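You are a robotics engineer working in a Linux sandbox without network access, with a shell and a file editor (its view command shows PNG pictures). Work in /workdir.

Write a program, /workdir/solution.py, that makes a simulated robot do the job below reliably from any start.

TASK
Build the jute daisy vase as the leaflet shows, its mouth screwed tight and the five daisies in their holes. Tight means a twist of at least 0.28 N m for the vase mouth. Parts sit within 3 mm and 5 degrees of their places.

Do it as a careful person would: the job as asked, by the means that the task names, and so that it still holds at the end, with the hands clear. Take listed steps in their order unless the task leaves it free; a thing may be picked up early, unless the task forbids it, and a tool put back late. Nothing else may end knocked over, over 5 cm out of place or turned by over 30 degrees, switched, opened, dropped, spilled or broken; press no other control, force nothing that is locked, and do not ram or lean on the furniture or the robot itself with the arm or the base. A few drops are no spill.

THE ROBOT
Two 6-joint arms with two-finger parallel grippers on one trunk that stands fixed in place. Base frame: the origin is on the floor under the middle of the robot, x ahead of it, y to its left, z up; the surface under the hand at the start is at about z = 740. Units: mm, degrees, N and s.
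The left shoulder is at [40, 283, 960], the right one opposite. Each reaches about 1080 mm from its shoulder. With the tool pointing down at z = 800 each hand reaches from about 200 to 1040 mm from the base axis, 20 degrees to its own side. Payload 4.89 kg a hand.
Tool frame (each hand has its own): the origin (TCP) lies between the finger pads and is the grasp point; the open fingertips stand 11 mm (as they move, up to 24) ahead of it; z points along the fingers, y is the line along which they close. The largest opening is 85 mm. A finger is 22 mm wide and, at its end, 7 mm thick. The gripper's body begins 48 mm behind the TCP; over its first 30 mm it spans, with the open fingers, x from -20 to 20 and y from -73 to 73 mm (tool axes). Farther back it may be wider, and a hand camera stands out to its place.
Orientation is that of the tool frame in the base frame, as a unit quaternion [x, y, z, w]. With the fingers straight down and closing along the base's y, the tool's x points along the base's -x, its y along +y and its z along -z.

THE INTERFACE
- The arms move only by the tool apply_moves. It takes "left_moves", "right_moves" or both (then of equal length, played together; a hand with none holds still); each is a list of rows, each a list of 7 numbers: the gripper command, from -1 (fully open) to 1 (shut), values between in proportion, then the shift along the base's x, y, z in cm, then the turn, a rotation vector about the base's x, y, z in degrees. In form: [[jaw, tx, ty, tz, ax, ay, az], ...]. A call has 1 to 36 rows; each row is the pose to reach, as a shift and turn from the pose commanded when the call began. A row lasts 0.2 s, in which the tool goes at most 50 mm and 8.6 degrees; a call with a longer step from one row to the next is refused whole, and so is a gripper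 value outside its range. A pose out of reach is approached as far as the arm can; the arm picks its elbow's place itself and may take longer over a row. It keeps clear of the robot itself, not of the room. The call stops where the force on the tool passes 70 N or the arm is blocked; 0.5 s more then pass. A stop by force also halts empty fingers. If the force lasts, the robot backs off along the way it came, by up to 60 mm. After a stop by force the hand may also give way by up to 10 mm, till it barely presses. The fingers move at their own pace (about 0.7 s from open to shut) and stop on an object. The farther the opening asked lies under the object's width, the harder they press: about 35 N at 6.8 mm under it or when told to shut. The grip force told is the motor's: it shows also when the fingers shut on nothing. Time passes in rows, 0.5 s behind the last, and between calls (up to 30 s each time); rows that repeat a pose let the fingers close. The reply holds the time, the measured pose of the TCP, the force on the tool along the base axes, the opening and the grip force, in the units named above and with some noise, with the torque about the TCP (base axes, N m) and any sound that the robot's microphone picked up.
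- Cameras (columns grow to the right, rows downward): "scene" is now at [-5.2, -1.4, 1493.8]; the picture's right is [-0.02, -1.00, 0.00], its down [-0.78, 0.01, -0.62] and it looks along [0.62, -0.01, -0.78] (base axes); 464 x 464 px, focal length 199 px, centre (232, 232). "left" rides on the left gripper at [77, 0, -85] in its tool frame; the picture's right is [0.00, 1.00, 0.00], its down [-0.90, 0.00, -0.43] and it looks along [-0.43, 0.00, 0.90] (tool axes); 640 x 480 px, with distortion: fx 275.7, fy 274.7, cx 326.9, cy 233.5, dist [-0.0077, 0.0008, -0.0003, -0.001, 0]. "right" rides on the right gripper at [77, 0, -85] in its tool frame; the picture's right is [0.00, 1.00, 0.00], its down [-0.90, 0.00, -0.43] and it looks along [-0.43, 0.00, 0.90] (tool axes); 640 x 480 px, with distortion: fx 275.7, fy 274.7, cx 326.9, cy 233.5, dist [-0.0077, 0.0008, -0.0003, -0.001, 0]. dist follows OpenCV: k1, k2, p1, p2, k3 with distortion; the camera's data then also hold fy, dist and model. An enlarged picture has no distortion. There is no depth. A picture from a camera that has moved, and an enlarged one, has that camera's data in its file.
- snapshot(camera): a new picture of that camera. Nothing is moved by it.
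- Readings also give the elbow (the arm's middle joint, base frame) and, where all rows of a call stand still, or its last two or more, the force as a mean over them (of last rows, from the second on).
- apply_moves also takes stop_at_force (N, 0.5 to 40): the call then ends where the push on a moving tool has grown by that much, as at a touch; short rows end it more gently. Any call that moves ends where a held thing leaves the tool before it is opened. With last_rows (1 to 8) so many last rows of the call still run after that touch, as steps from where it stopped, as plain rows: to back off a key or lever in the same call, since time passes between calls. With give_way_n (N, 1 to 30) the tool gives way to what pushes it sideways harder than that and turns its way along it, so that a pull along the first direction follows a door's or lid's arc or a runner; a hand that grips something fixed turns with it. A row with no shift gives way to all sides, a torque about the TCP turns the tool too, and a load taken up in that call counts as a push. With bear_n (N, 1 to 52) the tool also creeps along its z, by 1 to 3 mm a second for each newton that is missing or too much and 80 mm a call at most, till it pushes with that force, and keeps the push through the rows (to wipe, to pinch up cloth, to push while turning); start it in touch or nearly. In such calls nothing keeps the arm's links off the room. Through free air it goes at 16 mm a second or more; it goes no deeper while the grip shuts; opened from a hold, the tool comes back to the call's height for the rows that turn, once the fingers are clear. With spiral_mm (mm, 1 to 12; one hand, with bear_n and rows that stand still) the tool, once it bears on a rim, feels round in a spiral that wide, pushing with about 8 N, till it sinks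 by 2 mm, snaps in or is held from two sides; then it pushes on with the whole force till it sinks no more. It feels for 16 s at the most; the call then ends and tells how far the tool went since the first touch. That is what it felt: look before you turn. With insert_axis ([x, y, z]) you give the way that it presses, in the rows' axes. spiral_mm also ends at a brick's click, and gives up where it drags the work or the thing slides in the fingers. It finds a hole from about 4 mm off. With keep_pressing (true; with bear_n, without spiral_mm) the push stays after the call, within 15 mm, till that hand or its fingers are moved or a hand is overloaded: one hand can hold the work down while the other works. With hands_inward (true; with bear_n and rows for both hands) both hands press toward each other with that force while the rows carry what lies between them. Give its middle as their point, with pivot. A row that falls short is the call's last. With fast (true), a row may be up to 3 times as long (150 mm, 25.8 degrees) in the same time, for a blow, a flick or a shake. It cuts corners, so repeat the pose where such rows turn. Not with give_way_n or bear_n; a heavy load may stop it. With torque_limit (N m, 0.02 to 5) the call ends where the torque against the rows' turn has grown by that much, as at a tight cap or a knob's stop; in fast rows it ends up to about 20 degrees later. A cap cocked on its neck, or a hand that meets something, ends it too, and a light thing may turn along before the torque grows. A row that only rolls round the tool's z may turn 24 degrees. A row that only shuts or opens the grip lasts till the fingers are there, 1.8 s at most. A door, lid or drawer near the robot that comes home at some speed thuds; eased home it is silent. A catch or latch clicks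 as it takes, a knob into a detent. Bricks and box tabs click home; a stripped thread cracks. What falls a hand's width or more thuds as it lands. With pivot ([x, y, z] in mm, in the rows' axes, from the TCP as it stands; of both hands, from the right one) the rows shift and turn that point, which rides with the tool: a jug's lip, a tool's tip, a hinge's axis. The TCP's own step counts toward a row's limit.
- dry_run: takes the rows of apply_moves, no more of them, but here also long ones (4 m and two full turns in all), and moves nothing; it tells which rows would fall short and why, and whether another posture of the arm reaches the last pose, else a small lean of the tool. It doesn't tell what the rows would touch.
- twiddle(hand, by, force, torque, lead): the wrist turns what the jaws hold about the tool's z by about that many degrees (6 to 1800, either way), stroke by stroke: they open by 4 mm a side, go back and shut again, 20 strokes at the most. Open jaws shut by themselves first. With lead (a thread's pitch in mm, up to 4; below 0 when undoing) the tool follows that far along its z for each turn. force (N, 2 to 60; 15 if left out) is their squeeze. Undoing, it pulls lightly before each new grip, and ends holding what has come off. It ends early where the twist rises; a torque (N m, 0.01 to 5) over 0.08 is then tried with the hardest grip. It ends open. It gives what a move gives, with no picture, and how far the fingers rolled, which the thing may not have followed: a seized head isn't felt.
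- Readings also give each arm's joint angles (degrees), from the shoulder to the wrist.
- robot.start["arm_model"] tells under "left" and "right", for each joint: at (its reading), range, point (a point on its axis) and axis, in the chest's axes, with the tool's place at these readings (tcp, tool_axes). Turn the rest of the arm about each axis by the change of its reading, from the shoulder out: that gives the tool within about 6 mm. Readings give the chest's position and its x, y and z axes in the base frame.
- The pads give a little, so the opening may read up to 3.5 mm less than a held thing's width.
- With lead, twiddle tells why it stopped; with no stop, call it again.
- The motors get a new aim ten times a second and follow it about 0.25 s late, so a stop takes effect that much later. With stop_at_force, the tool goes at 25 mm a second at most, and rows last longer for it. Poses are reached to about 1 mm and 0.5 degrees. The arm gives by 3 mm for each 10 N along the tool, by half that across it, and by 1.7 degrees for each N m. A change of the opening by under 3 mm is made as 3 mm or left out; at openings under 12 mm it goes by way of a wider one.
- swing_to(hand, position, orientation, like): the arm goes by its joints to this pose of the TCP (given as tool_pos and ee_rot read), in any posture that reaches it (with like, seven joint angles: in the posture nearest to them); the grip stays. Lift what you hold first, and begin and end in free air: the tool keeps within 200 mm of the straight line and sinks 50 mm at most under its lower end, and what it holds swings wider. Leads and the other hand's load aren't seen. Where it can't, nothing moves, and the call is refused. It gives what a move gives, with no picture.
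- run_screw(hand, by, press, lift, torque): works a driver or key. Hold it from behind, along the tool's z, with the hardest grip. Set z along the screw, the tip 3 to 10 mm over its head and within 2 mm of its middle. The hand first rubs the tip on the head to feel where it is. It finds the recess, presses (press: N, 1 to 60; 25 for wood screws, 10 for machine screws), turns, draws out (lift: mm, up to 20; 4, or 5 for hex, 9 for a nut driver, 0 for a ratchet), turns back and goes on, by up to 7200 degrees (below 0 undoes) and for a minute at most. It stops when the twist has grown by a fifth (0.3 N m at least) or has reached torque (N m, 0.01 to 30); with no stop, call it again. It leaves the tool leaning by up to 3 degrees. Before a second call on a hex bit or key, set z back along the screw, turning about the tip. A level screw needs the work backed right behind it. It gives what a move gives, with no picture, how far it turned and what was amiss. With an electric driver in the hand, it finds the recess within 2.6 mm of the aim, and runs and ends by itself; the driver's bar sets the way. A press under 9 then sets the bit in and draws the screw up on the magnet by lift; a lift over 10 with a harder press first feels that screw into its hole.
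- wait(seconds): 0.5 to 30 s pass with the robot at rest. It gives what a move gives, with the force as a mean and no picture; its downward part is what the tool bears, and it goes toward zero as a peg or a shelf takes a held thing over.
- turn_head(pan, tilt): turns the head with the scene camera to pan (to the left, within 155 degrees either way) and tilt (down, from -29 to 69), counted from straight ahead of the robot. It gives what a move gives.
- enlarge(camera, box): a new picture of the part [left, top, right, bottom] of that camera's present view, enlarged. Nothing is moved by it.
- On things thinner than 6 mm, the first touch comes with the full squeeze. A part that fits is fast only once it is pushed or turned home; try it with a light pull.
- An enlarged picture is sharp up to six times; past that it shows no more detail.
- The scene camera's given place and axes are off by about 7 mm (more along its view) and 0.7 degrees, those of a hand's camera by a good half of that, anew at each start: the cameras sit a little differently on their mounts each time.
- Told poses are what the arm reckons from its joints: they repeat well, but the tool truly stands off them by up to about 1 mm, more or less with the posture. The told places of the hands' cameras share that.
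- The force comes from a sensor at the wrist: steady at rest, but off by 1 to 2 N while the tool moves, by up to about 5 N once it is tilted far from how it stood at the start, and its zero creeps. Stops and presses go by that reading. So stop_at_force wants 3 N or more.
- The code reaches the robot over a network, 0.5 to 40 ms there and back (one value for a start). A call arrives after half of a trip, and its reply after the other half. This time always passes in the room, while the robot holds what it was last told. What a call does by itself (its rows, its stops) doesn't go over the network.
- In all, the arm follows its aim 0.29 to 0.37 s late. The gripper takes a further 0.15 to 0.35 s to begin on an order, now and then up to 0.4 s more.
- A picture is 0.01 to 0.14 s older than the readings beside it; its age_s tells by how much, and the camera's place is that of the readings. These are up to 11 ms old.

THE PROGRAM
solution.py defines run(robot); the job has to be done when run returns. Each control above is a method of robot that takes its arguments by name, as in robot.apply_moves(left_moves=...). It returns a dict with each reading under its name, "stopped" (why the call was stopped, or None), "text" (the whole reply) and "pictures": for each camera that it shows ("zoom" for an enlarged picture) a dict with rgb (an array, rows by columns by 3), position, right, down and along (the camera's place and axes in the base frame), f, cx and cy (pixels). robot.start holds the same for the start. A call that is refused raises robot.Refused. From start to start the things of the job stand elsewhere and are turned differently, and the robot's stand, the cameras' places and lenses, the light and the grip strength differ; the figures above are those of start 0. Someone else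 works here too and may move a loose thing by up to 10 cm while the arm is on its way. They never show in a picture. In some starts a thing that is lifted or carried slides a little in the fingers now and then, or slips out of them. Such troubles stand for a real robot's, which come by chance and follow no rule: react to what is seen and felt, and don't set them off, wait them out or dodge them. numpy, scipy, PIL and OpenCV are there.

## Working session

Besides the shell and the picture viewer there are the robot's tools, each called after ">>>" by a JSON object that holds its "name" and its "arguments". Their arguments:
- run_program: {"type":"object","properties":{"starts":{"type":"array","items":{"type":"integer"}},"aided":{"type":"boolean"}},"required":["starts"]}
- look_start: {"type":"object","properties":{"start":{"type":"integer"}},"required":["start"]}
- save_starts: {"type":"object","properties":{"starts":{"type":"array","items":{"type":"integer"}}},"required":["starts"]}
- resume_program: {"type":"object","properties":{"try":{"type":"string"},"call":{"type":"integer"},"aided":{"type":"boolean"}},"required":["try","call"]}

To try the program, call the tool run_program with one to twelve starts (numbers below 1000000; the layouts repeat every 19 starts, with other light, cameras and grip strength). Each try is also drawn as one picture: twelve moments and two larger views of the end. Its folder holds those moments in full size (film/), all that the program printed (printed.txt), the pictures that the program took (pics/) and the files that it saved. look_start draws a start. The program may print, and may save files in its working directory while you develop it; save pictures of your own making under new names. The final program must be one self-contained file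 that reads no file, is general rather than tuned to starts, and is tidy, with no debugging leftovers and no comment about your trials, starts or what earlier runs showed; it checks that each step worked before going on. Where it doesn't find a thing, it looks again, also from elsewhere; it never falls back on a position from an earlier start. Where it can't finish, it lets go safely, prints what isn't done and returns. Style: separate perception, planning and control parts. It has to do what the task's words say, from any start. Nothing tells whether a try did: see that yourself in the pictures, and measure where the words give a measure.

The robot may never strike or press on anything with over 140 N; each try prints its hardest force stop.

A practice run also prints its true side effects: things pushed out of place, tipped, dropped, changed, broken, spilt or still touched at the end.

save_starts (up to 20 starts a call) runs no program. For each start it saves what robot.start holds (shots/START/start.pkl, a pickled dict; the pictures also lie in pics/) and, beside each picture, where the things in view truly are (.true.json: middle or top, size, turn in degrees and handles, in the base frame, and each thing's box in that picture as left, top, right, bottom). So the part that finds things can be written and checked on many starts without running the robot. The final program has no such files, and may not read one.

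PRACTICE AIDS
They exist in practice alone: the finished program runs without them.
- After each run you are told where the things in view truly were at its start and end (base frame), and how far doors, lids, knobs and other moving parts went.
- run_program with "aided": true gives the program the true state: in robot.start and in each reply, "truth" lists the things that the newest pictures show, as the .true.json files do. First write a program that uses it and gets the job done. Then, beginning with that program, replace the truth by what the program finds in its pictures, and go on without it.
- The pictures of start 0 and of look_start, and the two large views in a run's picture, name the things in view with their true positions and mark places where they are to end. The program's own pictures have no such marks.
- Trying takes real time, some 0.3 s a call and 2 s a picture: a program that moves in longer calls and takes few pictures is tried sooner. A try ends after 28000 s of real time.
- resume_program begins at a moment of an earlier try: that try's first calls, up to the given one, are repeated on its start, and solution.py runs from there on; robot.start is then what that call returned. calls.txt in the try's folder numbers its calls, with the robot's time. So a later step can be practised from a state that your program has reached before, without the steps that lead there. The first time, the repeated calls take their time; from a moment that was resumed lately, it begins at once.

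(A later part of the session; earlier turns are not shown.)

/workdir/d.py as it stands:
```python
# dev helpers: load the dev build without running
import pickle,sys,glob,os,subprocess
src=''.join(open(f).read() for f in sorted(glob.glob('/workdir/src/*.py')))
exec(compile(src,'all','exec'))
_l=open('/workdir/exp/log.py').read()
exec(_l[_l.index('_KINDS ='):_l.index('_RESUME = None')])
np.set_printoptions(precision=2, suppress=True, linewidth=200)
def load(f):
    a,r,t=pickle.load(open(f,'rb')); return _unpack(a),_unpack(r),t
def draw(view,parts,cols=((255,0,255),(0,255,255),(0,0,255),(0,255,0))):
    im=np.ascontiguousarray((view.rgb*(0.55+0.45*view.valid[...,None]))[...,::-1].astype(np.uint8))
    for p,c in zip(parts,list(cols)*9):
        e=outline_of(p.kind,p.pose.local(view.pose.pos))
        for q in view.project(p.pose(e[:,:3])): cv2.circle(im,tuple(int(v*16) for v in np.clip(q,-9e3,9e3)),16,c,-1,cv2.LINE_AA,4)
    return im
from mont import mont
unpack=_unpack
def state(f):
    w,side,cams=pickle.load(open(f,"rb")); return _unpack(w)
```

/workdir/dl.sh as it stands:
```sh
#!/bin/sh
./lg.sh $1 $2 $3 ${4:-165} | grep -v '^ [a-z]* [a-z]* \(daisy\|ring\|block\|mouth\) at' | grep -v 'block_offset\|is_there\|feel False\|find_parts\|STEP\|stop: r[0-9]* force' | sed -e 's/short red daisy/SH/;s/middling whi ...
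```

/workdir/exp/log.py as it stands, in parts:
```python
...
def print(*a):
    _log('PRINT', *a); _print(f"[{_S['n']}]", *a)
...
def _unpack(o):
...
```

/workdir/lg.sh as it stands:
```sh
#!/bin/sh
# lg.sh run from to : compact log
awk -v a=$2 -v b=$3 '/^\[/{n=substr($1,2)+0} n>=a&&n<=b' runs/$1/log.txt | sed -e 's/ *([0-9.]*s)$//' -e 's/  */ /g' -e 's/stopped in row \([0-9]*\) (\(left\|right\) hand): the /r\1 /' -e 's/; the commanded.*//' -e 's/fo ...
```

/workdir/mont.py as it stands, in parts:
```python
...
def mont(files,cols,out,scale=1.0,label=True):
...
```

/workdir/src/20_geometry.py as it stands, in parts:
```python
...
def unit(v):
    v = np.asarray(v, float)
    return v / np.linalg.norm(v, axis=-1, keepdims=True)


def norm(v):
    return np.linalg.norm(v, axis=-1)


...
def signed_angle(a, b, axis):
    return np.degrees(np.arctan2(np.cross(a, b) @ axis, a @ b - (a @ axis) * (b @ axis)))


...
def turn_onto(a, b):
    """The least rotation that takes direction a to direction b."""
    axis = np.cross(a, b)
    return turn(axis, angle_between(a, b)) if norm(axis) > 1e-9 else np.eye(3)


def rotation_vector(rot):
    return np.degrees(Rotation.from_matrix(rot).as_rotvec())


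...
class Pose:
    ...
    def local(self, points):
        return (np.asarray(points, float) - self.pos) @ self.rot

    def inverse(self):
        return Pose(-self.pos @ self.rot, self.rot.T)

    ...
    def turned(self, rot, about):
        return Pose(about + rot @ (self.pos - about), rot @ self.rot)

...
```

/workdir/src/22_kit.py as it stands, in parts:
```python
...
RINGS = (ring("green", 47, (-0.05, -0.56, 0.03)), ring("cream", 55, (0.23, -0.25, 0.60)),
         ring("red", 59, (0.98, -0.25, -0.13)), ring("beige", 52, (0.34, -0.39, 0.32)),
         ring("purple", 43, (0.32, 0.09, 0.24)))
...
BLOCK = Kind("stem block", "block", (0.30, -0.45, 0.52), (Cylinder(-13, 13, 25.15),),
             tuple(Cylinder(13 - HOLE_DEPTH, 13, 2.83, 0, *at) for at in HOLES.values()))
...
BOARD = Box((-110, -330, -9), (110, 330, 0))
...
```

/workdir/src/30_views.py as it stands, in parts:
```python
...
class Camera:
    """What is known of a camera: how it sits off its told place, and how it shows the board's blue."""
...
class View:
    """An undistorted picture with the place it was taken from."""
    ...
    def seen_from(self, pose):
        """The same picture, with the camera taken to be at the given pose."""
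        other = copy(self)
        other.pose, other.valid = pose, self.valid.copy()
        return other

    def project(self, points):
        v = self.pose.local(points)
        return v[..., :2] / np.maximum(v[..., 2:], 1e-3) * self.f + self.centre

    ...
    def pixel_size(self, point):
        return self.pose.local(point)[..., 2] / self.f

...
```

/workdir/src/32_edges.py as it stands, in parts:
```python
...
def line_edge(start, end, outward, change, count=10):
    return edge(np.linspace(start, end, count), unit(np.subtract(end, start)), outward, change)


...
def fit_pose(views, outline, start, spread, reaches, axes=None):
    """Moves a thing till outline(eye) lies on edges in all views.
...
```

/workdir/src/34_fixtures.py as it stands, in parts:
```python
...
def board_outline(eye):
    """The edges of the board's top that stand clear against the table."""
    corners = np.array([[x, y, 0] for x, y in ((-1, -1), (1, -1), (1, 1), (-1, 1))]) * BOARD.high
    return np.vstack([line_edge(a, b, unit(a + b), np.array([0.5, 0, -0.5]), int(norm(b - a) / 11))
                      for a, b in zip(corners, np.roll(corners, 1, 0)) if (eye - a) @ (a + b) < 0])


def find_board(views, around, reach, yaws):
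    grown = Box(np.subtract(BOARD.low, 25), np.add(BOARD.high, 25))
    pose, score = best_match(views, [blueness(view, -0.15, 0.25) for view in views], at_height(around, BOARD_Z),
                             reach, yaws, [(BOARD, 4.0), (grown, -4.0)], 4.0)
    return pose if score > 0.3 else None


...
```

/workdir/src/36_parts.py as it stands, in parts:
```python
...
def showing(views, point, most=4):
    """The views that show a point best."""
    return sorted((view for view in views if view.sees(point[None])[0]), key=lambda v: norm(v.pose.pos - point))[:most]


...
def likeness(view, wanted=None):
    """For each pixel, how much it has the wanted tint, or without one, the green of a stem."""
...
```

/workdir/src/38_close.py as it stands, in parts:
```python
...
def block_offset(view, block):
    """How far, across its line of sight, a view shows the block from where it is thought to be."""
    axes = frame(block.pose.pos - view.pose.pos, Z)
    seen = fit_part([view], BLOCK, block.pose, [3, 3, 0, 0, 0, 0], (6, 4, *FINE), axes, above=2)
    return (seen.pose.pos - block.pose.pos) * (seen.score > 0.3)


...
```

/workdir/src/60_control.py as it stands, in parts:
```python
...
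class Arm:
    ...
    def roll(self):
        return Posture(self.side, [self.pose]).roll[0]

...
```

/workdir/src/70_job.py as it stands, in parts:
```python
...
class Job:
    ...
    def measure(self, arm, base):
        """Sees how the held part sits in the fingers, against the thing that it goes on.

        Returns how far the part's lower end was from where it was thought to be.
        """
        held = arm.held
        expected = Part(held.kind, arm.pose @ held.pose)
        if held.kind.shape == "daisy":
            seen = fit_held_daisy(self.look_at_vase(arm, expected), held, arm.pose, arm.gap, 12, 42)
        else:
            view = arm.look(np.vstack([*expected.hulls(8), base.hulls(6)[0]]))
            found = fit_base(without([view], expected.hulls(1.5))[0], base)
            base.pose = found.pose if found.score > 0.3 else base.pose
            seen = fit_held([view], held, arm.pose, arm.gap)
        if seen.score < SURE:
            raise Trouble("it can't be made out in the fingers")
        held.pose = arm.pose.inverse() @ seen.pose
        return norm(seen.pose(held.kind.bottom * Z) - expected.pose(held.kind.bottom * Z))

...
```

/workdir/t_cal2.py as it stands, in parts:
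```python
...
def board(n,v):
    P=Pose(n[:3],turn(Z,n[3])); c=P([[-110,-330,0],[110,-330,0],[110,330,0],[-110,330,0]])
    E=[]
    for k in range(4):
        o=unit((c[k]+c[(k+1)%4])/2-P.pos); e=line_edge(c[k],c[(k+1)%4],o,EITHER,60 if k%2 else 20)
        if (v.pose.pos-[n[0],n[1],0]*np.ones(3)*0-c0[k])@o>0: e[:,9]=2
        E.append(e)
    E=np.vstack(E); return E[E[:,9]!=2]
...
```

>>> {"name": "run_program", "arguments": {"starts": [1,5,6,8,9,10], "aided": true}}

```text
start 1: the program ran to its end; ended at 904 s after 594 calls; force stops 0; side effects: none; picture: runs/027_start1/film.png
truly, at the start (base frame, mm): green wound ring middle [641.0, 265.0, 758.0], turned 101.0 degrees; cream wound ring middle [813.0, 134.0, 758.0], turned -165.0 degrees; red wound ring middle [783.0, 366.0, 758.0], turned -129.0 degrees; beige wound ring middle [765.0, 255.0, 758.0], turned -90.0 degrees; purple wound ring middle [742.0, 448.0, 749.0], turned -175.0 degrees; five-hole stem block middle [667.0, -188.0, 762.0], turned -23.0 degrees; short twine daisy middle [636.0, 28.0, 764.0], turned -21.0 degrees; short twine daisy middle [743.0, -91.0, 764.0], turned 175.0 degrees; middling twine daisy middle [843.0, 201.0, 753.0], turned 161.0 degrees; middling twine daisy middle [791.0, -330.0, 749.0], turned 178.0 degrees; tall twine daisy middle [868.0, -72.0, 757.0], turned -132.0 degrees; vase mouth middle [675.0, -60.0, 764.0], turned -90.0 degrees; vase foot middle [725.0, 55.0, 812.0], turned -90.0 degrees; project board middle [725.0, 55.0, 756.0], turned -90.0 degrees
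truly, at the end (base frame, mm): green wound ring middle [725.0, 56.0, 774.0], turned 83.0 degrees; cream wound ring middle [725.0, 55.0, 793.0], turned -172.0 degrees; red wound ring middle [725.0, 55.0, 812.0], turned -155.0 degrees; beige wound ring middle [725.0, 55.0, 831.0], turned -122.0 degrees; purple wound ring middle [724.0, 56.0, 850.0], turned 142.0 degrees; five-hole stem block middle [724.0, 56.0, 889.0], turned 0.0 degrees; short twine daisy middle [724.0, 76.0, 908.0], turned 161.0 degrees; short twine daisy middle [724.0, 36.0, 908.0], turned 169.0 degrees; middling twine daisy middle [706.0, 55.0, 919.0], turned 75.0 degrees; middling twine daisy middle [742.0, 55.0, 919.0], turned 177.0 degrees; tall twine daisy middle [724.0, 56.0, 931.0], turned -91.0 degrees; vase mouth middle [725.0, 55.0, 875.0], turned -151.0 degrees
[220] The mouth is tight: it bore 1.02 N m.
[411] middling white daisy: it does not go in; looking again.
[496] middling white daisy: it does not go in; looking again.
[498] middling white daisy: it slipped out of the fingers; looking again.
[593] The vase is built.

start 5: the program ran to its end; ended at 903 s after 585 calls; force stops 0; side effects: none; picture: runs/027_start5/film.png
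truly, at the start (base frame, mm): green wound ring middle [734.0, 354.0, 758.0], turned -56.0 degrees; cream wound ring middle [866.0, 245.0, 758.0], turned 167.0 degrees; red wound ring middle [868.0, 388.0, 758.0], turned -5.0 degrees; purple wound ring middle [749.0, 212.0, 758.0], turned 171.0 degrees; five-hole stem block middle [897.0, -180.0, 759.0], turned 11.0 degrees; short twine daisy middle [671.0, 148.0, 764.0], turned 121.0 degrees; short twine daisy middle [797.0, -99.0, 764.0], turned -170.0 degrees; middling twine daisy middle [870.0, 54.0, 755.0], turned -99.0 degrees; middling twine daisy middle [796.0, -271.0, 749.0], turned 31.0 degrees; tall twine daisy middle [913.0, -92.0, 752.0], turned -38.0 degrees; vase mouth middle [666.0, 17.0, 764.0], turned 63.0 degrees
truly, at the end (base frame, mm): green wound ring middle [775.0, 105.0, 774.0], turned -80.0 degrees; cream wound ring middle [775.0, 105.0, 793.0], turned 154.0 degrees; red wound ring middle [774.0, 106.0, 812.0], turned -34.0 degrees; beige wound ring middle [775.0, 106.0, 831.0], turned 31.0 degrees; purple wound ring middle [775.0, 106.0, 850.0], turned 153.0 degrees; five-hole stem block middle [775.0, 106.0, 889.0], turned 2.0 degrees; short twine daisy middle [776.0, 126.0, 907.0], turned 22.0 degrees; short twine daisy middle [797.0, -99.0, 764.0], turned -170.0 degrees; middling twine daisy middle [870.0, 55.0, 755.0], turned -99.0 degrees; middling twine daisy middle [796.0, -271.0, 749.0], turned 31.0 degrees; tall twine daisy middle [913.0, -92.0, 752.0], turned -38.0 degrees; vase mouth middle [775.0, 105.0, 875.0], turned 3.0 degrees
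[134] purple ring: the fingers did not close on it; looking again.
[230] The mouth is tight: it bore 1.00 N m.
[320] short red daisy: it does not go in; looking again.
[403] short red daisy: it does not go in; looking again.
[488] short red daisy: it does not go in; looking again.
[581] short red daisy: it does not go in; looking again.
[581] short red daisy: there is no free spot to put it down; looking again.
[581] short red daisy: there is no free spot to put it down; looking again.
[581] short red daisy: there is no free spot to put it down; looking again.
[581] short red daisy: there is no free spot to put it down; looking again.
[581] short red daisy: there is no free spot to put it down; looking again.
[581] Stopped, as the short red daisy could not be built in. Not built in: short red daisy, short red daisy, middling white daisy, middling white daisy, tall pink daisy.

start 6: the program ran to its end; ended at 823 s after 490 calls; force stops 0; side effects: none; picture: runs/027_start6/film.png
truly, at the start (base frame, mm): green wound ring middle [750.0, 433.0, 758.0], turned 76.0 degrees; cream wound ring middle [710.0, 248.0, 758.0], turned 170.0 degrees; red wound ring middle [570.0, 224.0, 758.0], turned -81.0 degrees; beige wound ring middle [666.0, 338.0, 758.0], turned 12.0 degrees; purple wound ring middle [578.0, 305.0, 758.0], turned 88.0 degrees; five-hole stem block middle [603.0, -93.0, 762.0], turned -83.0 degrees; short twine daisy middle [691.0, -135.0, 764.0], turned -154.0 degrees; short twine daisy middle [693.0, 68.0, 764.0], turned -14.0 degrees; middling twine daisy middle [787.0, 60.0, 754.0], turned -152.0 degrees; middling twine daisy middle [590.0, 100.0, 758.0], turned -166.0 degrees; tall twine daisy middle [786.0, 185.0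, 757.0], turned -19.0 degrees; vase mouth middle [558.0, -15.0, 762.0], turned -90.0 degrees; vase foot middle [675.0, 155.0, 812.0], turned -90.0 degrees; project board middle [675.0, 155.0, 756.0], turned -90.0 degrees
truly, at the end (base frame, mm): green wound ring middle [674.0, 155.0, 774.0], turned 54.0 degrees; cream wound ring middle [675.0, 156.0, 793.0], turned 154.0 degrees; red wound ring middle [674.0, 155.0, 812.0], turned -91.0 degrees; beige wound ring middle [674.0, 155.0, 831.0], turned -15.0 degrees; purple wound ring middle [676.0, 155.0, 850.0], turned 74.0 degrees; five-hole stem block middle [675.0, 155.0, 889.0], turned -90.0 degrees; short twine daisy middle [676.0, 137.0, 908.0], turned 167.0 degrees; short twine daisy middle [675.0, 175.0, 908.0], turned 59.0 degrees; middling twine daisy middle [657.0, 153.0, 919.0], turned 18.0 degrees; middling twine daisy middle [693.0, 156.0, 919.0], turned -15.0 degrees; tall twine daisy middle [675.0, 155.0, 931.0], turned 166.0 degrees; vase mouth middle [675.0, 155.0, 875.0], turned -136.0 degrees
[210] The mouth is tight: it bore 0.88 N m.
[292] short red daisy: it slipped out of the fingers; looking again.
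[335] short red daisy: it is not where it was; looking again.
[442] tall pink daisy: there is no free way; looking again.
[489] The vase is built.

start 8: the program ran to its end; ended at 857 s after 536 calls; force stops 0; side effects: none; picture: runs/027_start8/film.png
truly, at the start (base frame, mm): green wound ring middle [667.0, 287.0, 758.0], turned -69.0 degrees; cream wound ring middle [814.0, 211.0, 758.0], turned -135.0 degrees; red wound ring middle [786.0, 423.0, 758.0], turned 171.0 degrees; beige wound ring middle [866.0, 303.0, 758.0], turned -19.0 degrees; purple wound ring middle [736.0, 213.0, 758.0], turned -90.0 degrees; five-hole stem block middle [658.0, -141.0, 760.0], turned 164.0 degrees; short twine daisy middle [832.0, -308.0, 768.0], turned 30.0 degrees; short twine daisy middle [923.0, -29.0, 749.0], turned 153.0 degrees; middling twine daisy middle [784.0, -94.0, 758.0], turned 8.0 degrees; middling twine daisy middle [781.0, -211.0, 756.0], turned 154.0 degrees; tall twine daisy middle [886.0, 91.0, 757.0], turned -76.0 degrees; vase mouth middle [740.0, -2.0, 764.0], turned -63.0 degrees; vase foot middle [775.0, 105.0, 812.0], turned -90.0 degrees
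truly, at the end (base frame, mm): green wound ring middle [775.0, 106.0, 774.0], turned -83.0 degrees; cream wound ring middle [775.0, 106.0, 793.0], turned -151.0 degrees; red wound ring middle [775.0, 106.0, 812.0], turned 141.0 degrees; beige wound ring middle [775.0, 106.0, 831.0], turned -53.0 degrees; purple wound ring middle [775.0, 105.0, 850.0], turned -114.0 degrees; five-hole stem block middle [775.0, 105.0, 889.0], turned -179.0 degrees; short twine daisy middle [774.0, 86.0, 908.0], turned 52.0 degrees; short twine daisy middle [775.0, 125.0, 908.0], turned 148.0 degrees; middling twine daisy middle [795.0, 106.0, 919.0], turned 17.0 degrees; middling twine daisy middle [755.0, 106.0, 919.0], turned -171.0 degrees; tall twine daisy middle [774.0, 106.0, 931.0], turned -14.0 degrees; vase mouth middle [775.0, 105.0, 875.0], turned -120.0 degrees
[208] The mouth is tight: it bore 0.78 N m.
[304] short red daisy: it slipped out of the fingers; looking again.
[535] The vase is built.

start 9: the program ran to its end; ended at 603 s after 289 calls; force stops 0; side effects: none; picture: runs/027_start9/film.png
truly, at the start (base frame, mm): green wound ring middle [620.0, 245.0, 758.0], turned -90.0 degrees; cream wound ring middle [743.0, 167.0, 758.0], turned -30.0 degrees; red wound ring middle [678.0, 347.0, 758.0], turned -159.0 degrees; beige wound ring middle [715.0, 255.0, 758.0], turned -90.0 degrees; purple wound ring middle [579.0, 40.0, 758.0], turned -111.0 degrees; five-hole stem block middle [554.0, -159.0, 759.0], turned 103.0 degrees; short twine daisy middle [785.0, -211.0, 764.0], turned -114.0 degrees; short twine daisy middle [760.0, 56.0, 764.0], turned 179.0 degrees; middling twine daisy middle [703.0, -137.0, 758.0], turned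 -4.0 degrees; middling twine daisy middle [664.0, -206.0, 758.0], turned 76.0 degrees; tall twine daisy middle [780.0, -36.0, 761.0], turned 178.0 degrees; vase mouth middle [575.0, -47.0, 764.0], turned -134.0 degrees; vase foot middle [675.0, 55.0, 812.0], turned -90.0 degrees; project board middle [675.0, 55.0, 756.0], turned -90.0 degrees
truly, at the end (base frame, mm): green wound ring middle [676.0, 56.0, 774.0], turned -106.0 degrees; cream wound ring middle [675.0, 56.0, 793.0], turned -37.0 degrees; red wound ring middle [676.0, 56.0, 812.0], turned 169.0 degrees; beige wound ring middle [714.0, 130.0, 775.0], turned 176.0 degrees; purple wound ring middle [579.0, 40.0, 758.0], turned -111.0 degrees; five-hole stem block middle [554.0, -159.0, 759.0], turned 103.0 degrees; short twine daisy middle [785.0, -211.0, 764.0], turned -114.0 degrees; short twine daisy middle [760.0, 56.0, 764.0], turned 179.0 degrees; middling twine daisy middle [703.0, -137.0, 758.0], turned -4.0 degrees; middling twine daisy middle [664.0, -206.0, 758.0], turned 76.0 degrees; tall twine daisy middle [780.0, -36.0, 761.0], turned 178.0 degrees; vase mouth middle [575.0, -47.0, 764.0], turned -134.0 degrees
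truly, parts that move: light switch rocker turns from -7 (shut) to 7 (open) degrees: 7 at the start, 7 to 7 on the way, 7 at the end
[111] beige ring: it slipped out of the fingers; looking again.
[288] Stopped, as no beige ring is to be found. Not built in: beige ring, purple ring, vase mouth, stem block, short red daisy, short red daisy, middling white daisy, middling white daisy, tall pink daisy.

start 10: the program ran to its end; ended at 779 s after 471 calls; force stops 0; side effects: none; picture: runs/027_start10/film.png
truly, at the start (base frame, mm): green wound ring middle [727.0, 379.0, 758.0], turned -177.0 degrees; cream wound ring middle [790.0, 163.0, 758.0], turned 44.0 degrees; red wound ring middle [800.0, 332.0, 758.0], turned 86.0 degrees; beige wound ring middle [787.0, 251.0, 758.0], turned -63.0 degrees; purple wound ring middle [640.0, 219.0, 758.0], turned -34.0 degrees; five-hole stem block middle [637.0, 100.0, 762.0], turned -7.0 degrees; short twine daisy middle [878.0, -289.0, 768.0], turned 151.0 degrees; middling twine daisy middle [837.0, -35.0, 754.0], turned -20.0 degrees; middling twine daisy middle [823.0, -200.0, 758.0], turned 173.0 degrees; tall twine daisy middle [831.0, -131.0, 757.0], turned 32.0 degrees; vase mouth middle [675.0, -60.0, 764.0], turned -90.0 degrees; vase foot middle [725.0, 55.0, 812.0], turned -90.0 degrees; project board middle [725.0, 55.0, 756.0], turned -90.0 degrees
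truly, at the end (base frame, mm): green wound ring middle [725.0, 55.0, 774.0], turned 149.0 degrees; cream wound ring middle [726.0, 56.0, 793.0], turned 27.0 degrees; red wound ring middle [726.0, 55.0, 812.0], turned 57.0 degrees; beige wound ring middle [726.0, 55.0, 831.0], turned -87.0 degrees; purple wound ring middle [725.0, 55.0, 850.0], turned -55.0 degrees; five-hole stem block middle [725.0, 55.0, 889.0], turned 0.0 degrees; short twine daisy middle [724.0, 37.0, 908.0], turned -32.0 degrees; short twine daisy middle [725.0, 75.0, 908.0], turned -57.0 degrees; middling twine daisy middle [744.0, 54.0, 919.0], turned 166.0 degrees; middling twine daisy middle [706.0, 55.0, 919.0], turned 127.0 degrees; tall twine daisy middle [727.0, 58.0, 931.0], turned 166.0 degrees; vase mouth middle [725.0, 55.0, 875.0], turned -152.0 degrees
truly, parts that move: light switch rocker turns from -7 (shut) to 7 (open) degrees: 7 at the start, 7 to 7 on the way, 7 at the end
[107] beige ring: it has been moved; looking again.
[227] The mouth is tight: it bore 0.85 N m.
[470] The vase is built.
```

```bash
cd /workdir; ./lg.sh 027_start5 245 325 190 | grep -v '^ [a-z]* [a-z]* \(daisy\|ring\|block\|mouth\) at' | sed -e 's/short red daisy/SH/;s/fit_held_daisy/fhd/;s/ yaw [-0-9.]*//' | grep -v 'stop: r[0-9]* force'
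```

```text
[247 457] fit_base right vase mouth shift [-1.19 -0.3 0.] score 0.90
[247 457] fit_held stem block at [833.61 93.99 917.77] tilt 0.4 score 0.98 err [-0.39 -0.01 -0.23] tt 0 slid [0.07 0.12 0.12] turned [0.15 -0.11 0.17]
[249 460] feel False left [0.1 0.25 0.01] F [-0.2 1.1 0.4] gap 49.9 sq 34.6
[250 461] feel False left [-0.1 0. -0.1] F [-0.4 0.8 0.8] gap 49.9 sq 34.7
[251 462] feel False left [0.2 0.35 1.61] F [-0.1 0.5 4.6] gap 49.9 sq 34.7
[255 465] fit_built stem block at [774.15 104.94 888.13] tilt 0.1 score 0.73 err [0.15 -1.06 -0.87] tt 0 off [0.02 0.14 -0.87]
[255 465] STEP SH
[255 465] plan_move SH side 1 builds True slant 80 lean 15 w 29.0 cost 4.6
[255 465] plan_move SH side -1 builds False slant 90 lean 10 w 9.0 cost 2.4
[260 479] refit SH at [692.15 159.18 763.1] tilt 88.8 score 0.70 err [0.5 -1.04 -1.39] tt 90 moved 0.7
[260 479] plan_move SH side 1 builds True slant 80 lean 13 w 29.0 cost 4.0
[263 483] is_there True 0.79
[264 485] feel False left [-0.04 0.3 -0.45] F [1.9 -0.5 -0.6] gap 45.1 sq 0.1
[266 488] grip True gap 23.7 of 29.0 squeeze 7.2
[271 499] block_offset left [0.34 0.11 -1.83]
[271 499] block_offset scene [-0.72 -1.23 -1.12]
[271 499] fhd SH at [773.67 122.08 965.58] tilt 0.5 score 0.63 err [-0.53 -1.99 1.58] tt 1 slid [-2.47 0.16 1.89] turned [0.07 -0.27 -0.41]
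[273 501] feel False left [0.55 -0.05 -0.04] F [8.1 0.4 -0.3] gap 23.7 sq 7.7
[275 501] block_offset left [0.24 0.05 -1.6]
[275 501] block_offset scene [-0.79 -1.56 -1.26]
[275 501] fhd SH at [774.82 124.71 958.96] tilt 0.3 score 0.63 err [-0.16 -2.15 0.96] tt 2 slid [0.47 -0.08 -0.56] turned [0.01 -0.02 -0.05]
[277 504] feel False left [-0.04 0.48 -0.35] F [7.8 1.1 0.7] gap 23.7 sq 6.9
[278 504] feel False left [0.26 0.48 0.19] F [7.6 0.9 1.2] gap 23.7 sq 7.4
[279 506] feel True left [-0.14 -0.12 2.34] F [7.4 0.6 0.4] gap 23.7 sq 7.8
[284 509] block_offset left [0.34 0.05 -1.48]
[284 509] block_offset scene [-0.65 -1.19 -1.03]
[284 509] fhd SH at [774.48 124.38 963.14] tilt 0.6 score 0.63 err [-0.52 -1.37 0.14] tt 2 slid [0.65 0.26 -0.27] turned [0.04 0.69 -0.19]
[286 512] feel False left [-0.18 0.13 0.16] F [6.6 0.1 -0.3] gap 23.7 sq 7.4
[288 512] block_offset left [0.08 0.08 -1.4]
[288 512] block_offset scene [-0.5 -0.92 -0.78]
[288 512] fhd SH at [773.3 123. 960.56] tilt 0.6 score 0.61 err [-0.61 -2.76 1.56] tt 2 slid [-1.21 -0.32 1.22] turned [-0. 0.37 0.04]
[290 514] feel False left [0.29 0.08 0.15] F [7.9 1.1 0.5] gap 23.7 sq 7.8
[291 515] feel False left [-0.21 -0.52 0.31] F [7.1 0.9 0.8] gap 23.7 sq 7.3
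[292 516] feel True left [-0.31 -0.22 2.66] F [7.8 0.7 1.1] gap 23.7 sq 7.3
[297 520] block_offset left [0.37 0.02 -1.54]
[297 520] block_offset scene [-0.65 -1.43 -1.07]
[297 520] fhd SH at [774.41 125.29 962.72] tilt 0.8 score 0.65 err [-0.81 -1.94 0.72] tt 1 slid [0.99 0.27 -1.26] turned [0.01 -0.75 -0.13]
[299 522] feel False left [0.08 0.36 -0.16] F [6.9 0.4 -0.2] gap 23.7 sq 7.9
[301 522] block_offset left [0.05 0.09 -1.4]
[301 522] block_offset scene [-0.69 -1.58 -1.14]
[301 522] fhd SH at [773.96 124.59 959.17] tilt 0.2 score 0.63 err [-0.01 -1.34 0.17] tt 2 slid [0.2 -0.23 0.02] turned [0. 0.27 -0.01]
[303 525] feel False left [-0.23 0.63 -0.01] F [7.3 0.6 0.3] gap 23.7 sq 7.4
[304 526] feel False left [-0.23 0.23 0.17] F [7.5 0.3 0.] gap 23.7 sq 7.4
[305 527] feel True left [0.27 -0.07 1.86] F [7.1 0.5 1.1] gap 23.7 sq 7.8
[310 530] block_offset left [0.31 0.05 -1.39]
[310 530] block_offset scene [-0.72 -1.61 -1.19]
[310 530] fhd SH at [773.63 124.25 963.77] tilt 0.1 score 0.63 err [-0.39 -1.72 0.77] tt 2 slid [-0.07 0.02 -0.19] turned [0.01 -0.15 -0.09]
[312 533] feel False left [0.55 0.2 0.39] F [7.7 0.8 -0.1] gap 23.7 sq 7.8
[314 533] block_offset left [0.02 0.11 -1.51]
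[314 533] block_offset scene [-0.63 -1.3 -1.02]
[314 533] fhd SH at [774.48 123.47 960.16] tilt 0.9 score 0.60 err [-0.23 -2.32 1.17] tt 2 slid [-0.47 -0.08 0.82] turned [-0.01 0.56 0.11]
[316 535] feel False left [0.2 -0.54 0.16] F [8.1 0.9 0.] gap 23.7 sq 7.1
[317 536] feel False left [0.2 -0.24 0.22] F [7.9 0.7 0.4] gap 23.7 sq 6.6
[318 537] feel True left [0. -0.14 2.18] F [7.1 0.4 0.8] gap 23.7 sq 7.5
[320 540] PRINT SH: it does not go in; looking again.
[322 548] feel False left [0.2 0.15 -0.07] F [0.4 -0.8 0.2] gap 23.7 sq 7.2
```

```bash
cd /workdir && ./lg.sh 027_start1 345 412 190 | grep -v '^ [a-z]* [a-z]* \(daisy\|ring\|block\|mouth\) at' | sed -e 's/middling white daisy/MI/;s/fit_held_daisy/fhd/;s/ yaw [-0-9.]*//' | grep -v 'stop: r[0-9]* force\|block_offset'
```

```text
[349 578] refit MI at [854.68 233.14 753.6] tilt 87.7 score 0.80 err [-0.69 0.06 -0.8] tt 87 moved 1.1
[349 578] plan_move MI side 1 builds True slant 80 lean 8 w 29.0 cost 5.3
[352 582] is_there True 0.82
[353 584] feel False left [-0.03 0.1 0.16] F [-0.1 0. 0.9] gap 45.1 sq 0.0
[355 588] grip True gap 22.7 of 29.0 squeeze 9.1
[359 597] fhd MI at [703.59 56.77 1040.71] tilt 1.9 score 0.78 err [0.08 0.69 -1.27] tt 0 slid [1.74 0.52 -1.83] turned [0.12 -1.98 -0.56]
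[361 602] feel False left [0.64 -0.23 -0.65] F [-0.6 0.1 4.] gap 22.7 sq 8.8
[363 602] fhd MI at [704.36 55.27 981.46] tilt 0.1 score 0.79 err [-0.6 0.32 -0.54] tt 2 slid [-0.51 -1.24 -0.73] turned [0.04 -0.09 -0.21]
[365 604] feel False left [0.07 0.24 0.24] F [0.1 -0.1 4.] gap 22.7 sq 9.0
[366 605] feel False left [-0.13 0.04 -0.01] F [-0.1 0. 4.] gap 22.7 sq 9.4
[367 606] feel False left [-0.13 0.24 0.63] F [0. 0.2 6.1] gap 22.7 sq 9.1
[368 607] feel True left [-0.33 0.14 2.77] F [-0.2 0. 4.8] gap 22.7 sq 9.0
[373 611] fhd MI at [706.33 55.22 1042.42] tilt 0.4 score 0.80 err [0.12 0.25 -0.57] tt 2 slid [0.64 0.96 0.84] turned [-0.01 0.41 0.06]
[375 616] feel False left [-0.05 -0.01 0.52] F [0. 0.2 4.6] gap 22.7 sq 8.9
[377 616] fhd MI at [704.9 54.39 983.46] tilt 0.3 score 0.66 err [0.07 -0.52 0.46] tt 2 slid [-1.54 -0.78 0.48] turned [-0.05 0.06 0.24]
[379 618] feel False left [0.8 0.27 0.16] F [0.3 0.3 4.4] gap 22.7 sq 9.4
[380 619] feel False left [0.1 0.17 0.32] F [0.1 0.3 4.2] gap 22.7 sq 9.1
[381 620] feel True left [-0.2 -0.03 1.49] F [0.3 0.1 5.1] gap 22.7 sq 9.3
[386 624] fhd MI at [705.14 56.98 1040.69] tilt 0.5 score 0.79 err [0.36 0.78 -1.31] tt 2 slid [1.96 0.81 -0.86] turned [-0. -0.22 0.01]
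[388 629] feel False left [-0.23 -0.24 0.13] F [0.3 0.7 4.7] gap 22.7 sq 9.4
[390 629] fhd MI at [704.82 53.94 982.84] tilt 0.5 score 0.72 err [0.6 -0.85 -0.16] tt 2 slid [-1.45 -0.92 0.76] turned [0.03 0.34 -0.14]
[392 631] feel False left [0.52 0.16 0.] F [0.3 0.4 4.4] gap 22.7 sq 9.4
[393 632] feel False left [-0.18 -0.94 -0.09] F [0. 0.4 4.7] gap 22.7 sq 9.0
[394 633] feel False left [-0.18 0.46 0.91] F [-0.7 0.7 7.6] gap 22.7 sq 9.3
[395 634] feel True left [-0.18 0.26 3.11] F [0.3 0.1 5.4] gap 22.7 sq 9.4
[400 638] fhd MI at [705.67 56.83 1041.52] tilt 0.0 score 0.81 err [0.67 -0.14 -1.48] tt 2 slid [1.06 0.9 -0.56] turned [-0. 0.14 0.02]
[402 642] feel False left [-0.44 -0.2 0.43] F [0.8 0.4 5.1] gap 22.7 sq 9.6
[404 642] fhd MI at [704.52 53.9 983.35] tilt 0.1 score 0.69 err [0.52 -1.03 0.35] tt 2 slid [-1.59 -0.99 0.73] turned [-0. 0.11 0.01]
[406 645] feel False left [-0.08 0.27 0.1] F [1.1 0.7 4.8] gap 22.7 sq 9.3
[407 646] feel False left [-0.08 -0.53 -0.01] F [0.7 0.8 4.2] gap 22.7 sq 9.0
[408 646] feel False left [-0.08 -0.33 1.49] F [0. 0.9 7.6] gap 22.7 sq 9.5
[409 647] feel True left [-0.38 -0.23 3.68] F [0.2 0.8 5.3] gap 22.7 sq 9.1
[411 650] PRINT MI: it does not go in; looking again.
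```

```bash
cd /workdir && export OMP_NUM_THREADS=1 && cat mont.py | head -20; cat > t.py <<'E'
from d import *
ims=[]
for run,n,s in (('027_start5',275,255),('027_start1',363,None)):
    f=glob.glob(f'runs/{run}/d{n}_fit_held_daisy*')[0]
    a,r,t=load(f)
    ss=sorted(glob.glob(f'runs/{run}/s[0-9]*.pkl')); ss=[x for x in ss if int(x[-7:-4])<n][-1]
    w=state(ss); blk=[p for p in w.built if p.kind is BLOCK][0]
    print(r.pose.pos, r.pose.axis, r.pose(r.kind.bottom*Z), blk.pose.pos, signed_angle(X,blk.pose.rot[:,0],Z), a[2].rot.round(2).tolist())
    print([ (x['name'],x['centre'],x['tilt'],x['yaw']) for x in t if 'dais' in x['name'] or 'block' in x['name']])
    for v in a[0]:
        ims.append(cv2.resize(draw(v,[r,blk]),None,fx=1,fy=1)); print(v.rgb.shape,v.pixel_size(r.pose.pos))
H=max(i.shape[0] for i in ims); W=max(i.shape[1] for i in ims)
ims=[cv2.copyMakeBorder(i,0,H-i.shape[0],0,W-i.shape[1],0) for i in ims]
cv2.imwrite('v.png',np.vstack([np.hstack(ims[:2]),np.hstack(ims[2:])]))
E
python3 t.py
```

```text
import sys,cv2,numpy as np
def mont(files,cols,out,scale=1.0,label=True):
    ims=[cv2.imread(f) if isinstance(f,str) else f for f in files]
    h=max(i.shape[0] for i in ims); w=max(i.shape[1] for i in ims)
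    rows=(len(ims)+cols-1)//cols
    M=np.zeros((rows*h,cols*w,3),np.uint8)
    for k,i in enumerate(ims):
        i=i.copy()
        if label and isinstance(files[k],str): cv2.putText(i,files[k].replace('runs/','').replace('/pics','')[-32:],(3,14),0,0.5,(0,255,255),1)
        M[k//cols*h:k//cols*h+i.shape[0],k%cols*w:k%cols*w+i.shape[1]]=i
    if scale!=1: M=cv2.resize(M,None,fx=scale,fy=scale,interpolation=cv2.INTER_AREA)
    cv2.imwrite(out,M)
if __name__=='__main__':
    mont(sys.argv[4:],int(sys.argv[2]),sys.argv[1],float(sys.argv[3]))
[774.82 124.71 958.96] [-0.   -0.01  1.  ] [774.85 125.02 906.46] [774.15 104.94 889.  ] 0.09114103659680202 [[0.06, 0.96, -0.29], [0.17, -0.29, -0.94], [-0.98, 0.01, -0.18]]
[('five-hole stem block', [774.0, 106.0, 889.0], 0, 0.0), ('short twine daisy', [775.0, 127.0, 934.0], 2, -14.0), ('short twine daisy', [797.0, -99.0, 764.0], 90, -170.0), ('middling twine daisy', [870.0, 55.0, 755.0], 76, -99.0), ('middling twine daisy', [796.0, -271.0, 749.0], 80, 31.0), ('tall twine daisy', [913.0, -92.0, 752.0], 79, -38.0)]
(480, 640, 3) 0.31075177804894727
(464, 464, 3) 0.8432979276944068
[704.36  55.27 981.46] [-0. -0.  1.] [704.44  55.38 906.96] [724.34  55.4  889.  ] -0.4632266301972345 [[-0.09, 0.88, 0.46], [0.19, 0.47, -0.86], [-0.98, 0.01, -0.21]]
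[('five-hole stem block', [725.0, 55.0, 889.0], 0, -1.0), ('short twine daisy', [724.0, 75.0, 908.0], 4, 160.0), ('short twine daisy', [725.0, 35.0, 908.0], 2, 169.0), ('middling twine daisy', [705.0, 55.0, 947.0], 2, 36.0), ('middling twine daisy', [743.0, 54.0, 919.0], 4, 177.0), ('tall twine daisy', [868.0, -72.0, 757.0], 84, -132.0)]
(480, 640, 3) 0.32728644536472207
(464, 464, 3) 0.7443116647083848
```

View /workdir/v.png

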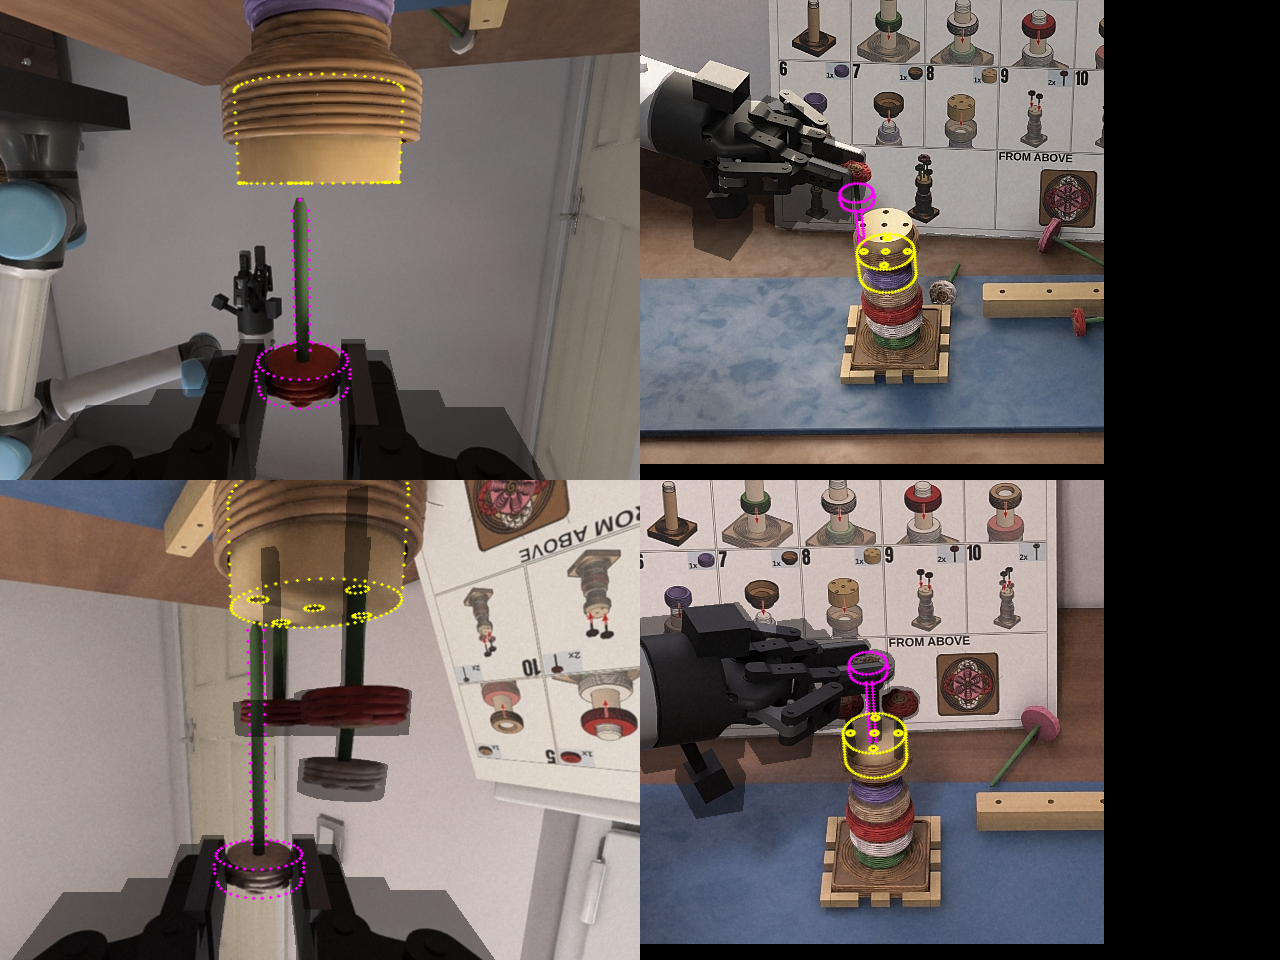

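```bash
cd /workdir && export OMP_NUM_THREADS=1 && ls runs/027_start5/pics | head -8; cat >> d.py <<'E'
import json
def picture(f):
    j=json.load(open(f[:-4]+'.json')); j['rgb']=cv2.imread(f)[...,::-1]; return j
def cams(f):
    c=pickle.load(open(f,"rb"))[2]; return {k:Camera(k,_unpack(v[0]),v[1]) for k,v in c.items()}
E
cat runs/027_start5/pics/$(ls runs/027_start5/pics | grep zoom | grep json | head -1); cat > t.py <<'E'
from d import *
for run in sorted(glob.glob('runs/02[67]_*')):
    s=sorted(glob.glob(run+'/s[0-9]*.pkl'))[0]; c=cams(s)['scene']
    print(run, c.correction.pos, rotation_vector(c.correction.rot), [l.split('scene')[1].strip()[:22] for l in open(run+'/log.txt') if 'block_offset scene' in l][:2])
E
python3 t.py
```

```text
000_left.json
000_left.png
000_right.json
000_right.png
000_scene.json
000_scene.png
002_scene.json
002_scene.png
{"position": [1.0, -0.1, 1503.2], "right": [-0.0015, -1.0, 0.0], "down": [-0.7076, 0.001, -0.7067], "along": [0.7067, -0.0011, -0.7076], "f": 356.2, "cx": 233.0, "cy": 205.8, "age_s": 0.055}runs/026_start0 [ 0.91 -1.16 -6.51] [ 0.08 -0.01  0.52] ['[ 0.03 -0.03  0.03] (0', '[ 0.   -0.1  -0.01] (0']
runs/026_start14 [ 1.01 -0.31 -8.94] [-0.4   0.15  0.81] ['[-0.43 -0.89 -0.44] (0', '[-0.48 -0.87 -0.5 ] (0']
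runs/026_start2 [1.62 1.56 0.48] [-0.39  0.1  -0.29] ['[ 0.73 -0.92  0.83] (0', '[ 0.68 -0.89  0.78] (0']
runs/026_start3 [ 0.75 -0.36  1.05] [ 0.24 -0.09 -0.04] ['[0.23 0.15 0.22] (0.0s', '[0.23 0.17 0.22] (0.0s']
runs/026_start4 [2.18 0.2  6.23] [ 0.15  0.24 -0.38] ['[ 0.16 -0.17  0.13] (0', '[ 0.16 -0.15  0.14] (0']
runs/026_start7 [ 1.43  0.45 -8.62] [-0.59 -0.13  0.29] ['[0.15 0.22 0.18] (0.0s', '[0.06 0.15 0.07] (0.0s']
runs/027_start1 [ 2.2  -0.79 -0.95] [0.01 0.71 0.43] ['[ 0.18 -0.28  0.19] (0', '[ 0.15 -0.26  0.15] (0']
runs/027_start10 [ 0.93 -2.57 -8.77] [ 0.93 -0.62 -0.24] ['[-0.96 -0.61 -1.18] (0', '[-0.91 -0.66 -1.12] (0']
runs/027_start5 [-1.43 -1.6  23.27] [0.24 0.36 0.16] ['[-0.72 -1.23 -1.12] (0', '[-0.79 -1.56 -1.26] (0']
runs/027_start6 [  4.39  -1.15 -13.76] [ 0.4  -0.12  0.12] ['[0.14 0.16 0.19] (0.0s', '[0.13 0.09 0.17] (0.0s']
runs/027_start8 [0.41 0.05 3.34] [-0.14 -0.02 -0.51] ['[ 1.1  -0.56  1.29] (0', '[ 1.13 -0.42  1.35] (0']
runs/027_start9 [ 1.42 -0.23 -5.78] [-0.32 -0.01  0.41] []
```

```bash
cd /workdir && export OMP_NUM_THREADS=1 && cat > t.py <<'E'
from d import *
run='runs/027_start5'
s=sorted(glob.glob(run+'/s[0-9]*.pkl'))[0]; c=cams(s)['scene']; w=state(s)
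f=sorted(glob.glob(run+'/pics/*zoom*.png'))[0]
v=View(picture(f),c); v0=View(picture(f),Camera('scene'))
im=np.ascontiguousarray(v.rgb[...,::-1].astype(np.uint8)); im=cv2.resize(im,None,fx=2,fy=2,interpolation=cv2.INTER_CUBIC)
e=w.board(board_outline(w.board.local(v.pose.pos))[:,:3])
for vv,col in ((v,(255,0,255)),(v0,(0,255,255))):
    for q in vv.project(e): cv2.circle(im,tuple(int(x*2+.5) for x in q),2,col,-1)
cv2.imwrite('v.png',im[150:600]); print(w.board.pos, find_board([v0],(700,0),(320,400),range(-30,31,5)).pos)
E
python3 t.py
```

```text
[774.89 104.86 749.  ] [797. 109. 749.]
```

View /workdir/v.png

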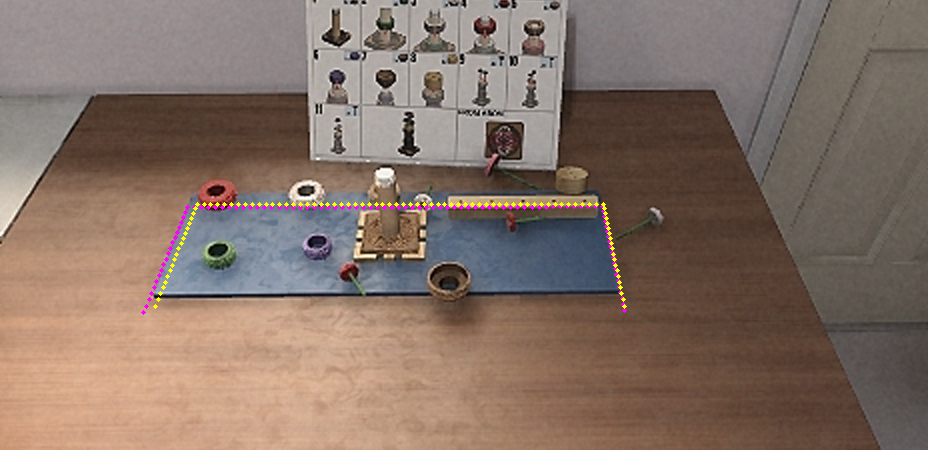

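```bash
cd /workdir && export OMP_NUM_THREADS=1 && cat > t.py <<'E'
from d import *
def align(view, board, rough, near):
    anchor = view.told
    inward = anchor.inverse() @ board
    def outline(eye):
        e=board.local(anchor.pos)
        corners = np.array([[x, y, 0] for x, y in ((-1, -1), (1, -1), (1, 1), (-1, 1))]) * BOARD.high
        rows = np.vstack([line_edge(a+dz, b+dz, unit(a + b), np.array([0.5, 0, -0.5]), int(norm(b - a) / 11))
                      for a, b in zip(corners, np.roll(corners, 1, 0)) for dz in [-9*Z*((e - a) @ (a + b) > 0)] if near or not dz.any()])
        return np.hstack([inward(rows[:, :3]), rows[:, 3:6] @ inward.rot.T, rows[:, 6:9] @ inward.rot.T, rows[:, 9:]])
    start=anchor.turned(turn_onto(board.pos-anchor.pos, rough.pos-anchor.pos), anchor.pos)
    seen, s = fit_pose([view], outline, start, [5, 5, 8, 0.8, 0.8, 0.8], (18, 10, 6, 4))
    return seen.inverse() @ anchor, s
for run in sorted(glob.glob('runs/02[67]_*')):
    s=sorted(glob.glob(run+'/s[0-9]*.pkl'))[0]; c=cams(s)['scene']; w=state(s)
    v=View(picture(sorted(glob.glob(run+'/pics/*zoom*.png'))[0]),Camera('scene'))
    rough=find_board([v],(700,0),(320,400),range(-30,31,5))
    fs=[f for f in sorted(glob.glob(run+'/d*block_offset*'))][:4]
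    out=''
    for near in (0,1):
        cor,sc=align(v,w.board,rough,near); out+=f' | {sc:.2f}'
        for f in fs:
            a,r,t=load(f)
            if a[0].camera.name=='scene':
                out+=f' {block_offset(a[0].seen_from(a[0].told@cor),a[1])}'; break
    print(run[5:],(rough.pos-w.board.pos)[:2],out)
f=sorted(glob.glob('runs/027_start9/d*find_parts*'))[1]; a,r,t=load(f); print(f)
ims=[]
for v in showing(a[0],np.array([714,130,775.]),4):
    ims.append(np.ascontiguousarray(v.rgb[...,::-1].astype(np.uint8)))
    ims.append(cv2.cvtColor((255*likeness(v,RINGS[3].tint)).astype(np.uint8),cv2.COLOR_GRAY2BGR))
mont(ims,4,'v.png',0.55)
E
python3 t.py; ./lg.sh 027_start5 560 585 190 | grep 'fit_held\|PRINT' | head -4
```

```text
026_start0 [-6.73 -2.77]  | 0.90 [-0.02 -0.06 -0.03] | 0.86 [-0.62  0.16 -0.67]
026_start14 [3.67 2.63]  | 0.77 [-0.41 -0.85 -0.42] | 0.82 [-0.83 -0.82 -0.93]
026_start2 [10.02  6.37]  | 0.77 [ 0.78 -0.86  0.9 ] | 0.83 [-0.2  -0.42 -0.3 ]
026_start3 [-7.69 -1.46]  | 0.91 [0.16 0.12 0.15] | 0.92 [-1.41 -0.05 -1.47]
026_start4 [-4.18  8.3 ]  | 0.91 [ 0.09 -0.01  0.09] | 0.94 [-0.88  0.4  -0.84]
026_start7 [12.88  0.  ]  | 0.84 [0.23 0.22 0.27] | 0.89 [-0.66  0.46 -0.78]
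027_start1 [-7.56 13.19]  | 0.83 [ 0.13 -0.1   0.14] | 0.90 [-0.76  0.32 -0.88]
027_start10 [-31.93  -5.17]  | 0.82 [-1.15 -0.65 -1.41] | 0.88 [-1.35 -0.41 -1.63]
027_start5 [22.11  4.14]  | 0.81 [ 0.64 -1.08  0.62] | 0.84 [-0.56  0.19 -0.68]
027_start6 [-13.55   1.26]  | 0.91 [0.03 0.24 0.1 ] | 0.90 [-1.17  0.99 -1.05]
027_start8 [ 2.24 -0.8 ]  | 0.83 [ 1.12 -0.58  1.31] | 0.83 [-0.09  0.25 -0.08]
027_start9 [ 1.9  -1.89]  | 0.86 | 0.85
runs/027_start9/d135_find_parts21.pkl
[569 880] fit_held_daisy short red daisy at [774.01 127.52 964.63] tilt 2.6 score 0.50 err [-1.1 -0.56 -3.34] tt 49 yaw 30.0 slid [2.31 0.28 -2.47] turned [0.45 -2.65 -0.31]
[573 882] fit_held_daisy short red daisy at [773.15 125.7 960.77] tilt 0.7 score 0.52 err [-1.07 0.91 -2.22] tt 51 yaw 29.0 slid [0.76 -0.17 -1.68] turned [0.15 0.38 -0.06]
[581 892] PRINT short red daisy: it does not go in; looking again.
[581 892] PRINT short red daisy: there is no free spot to put it down; looking again.
```

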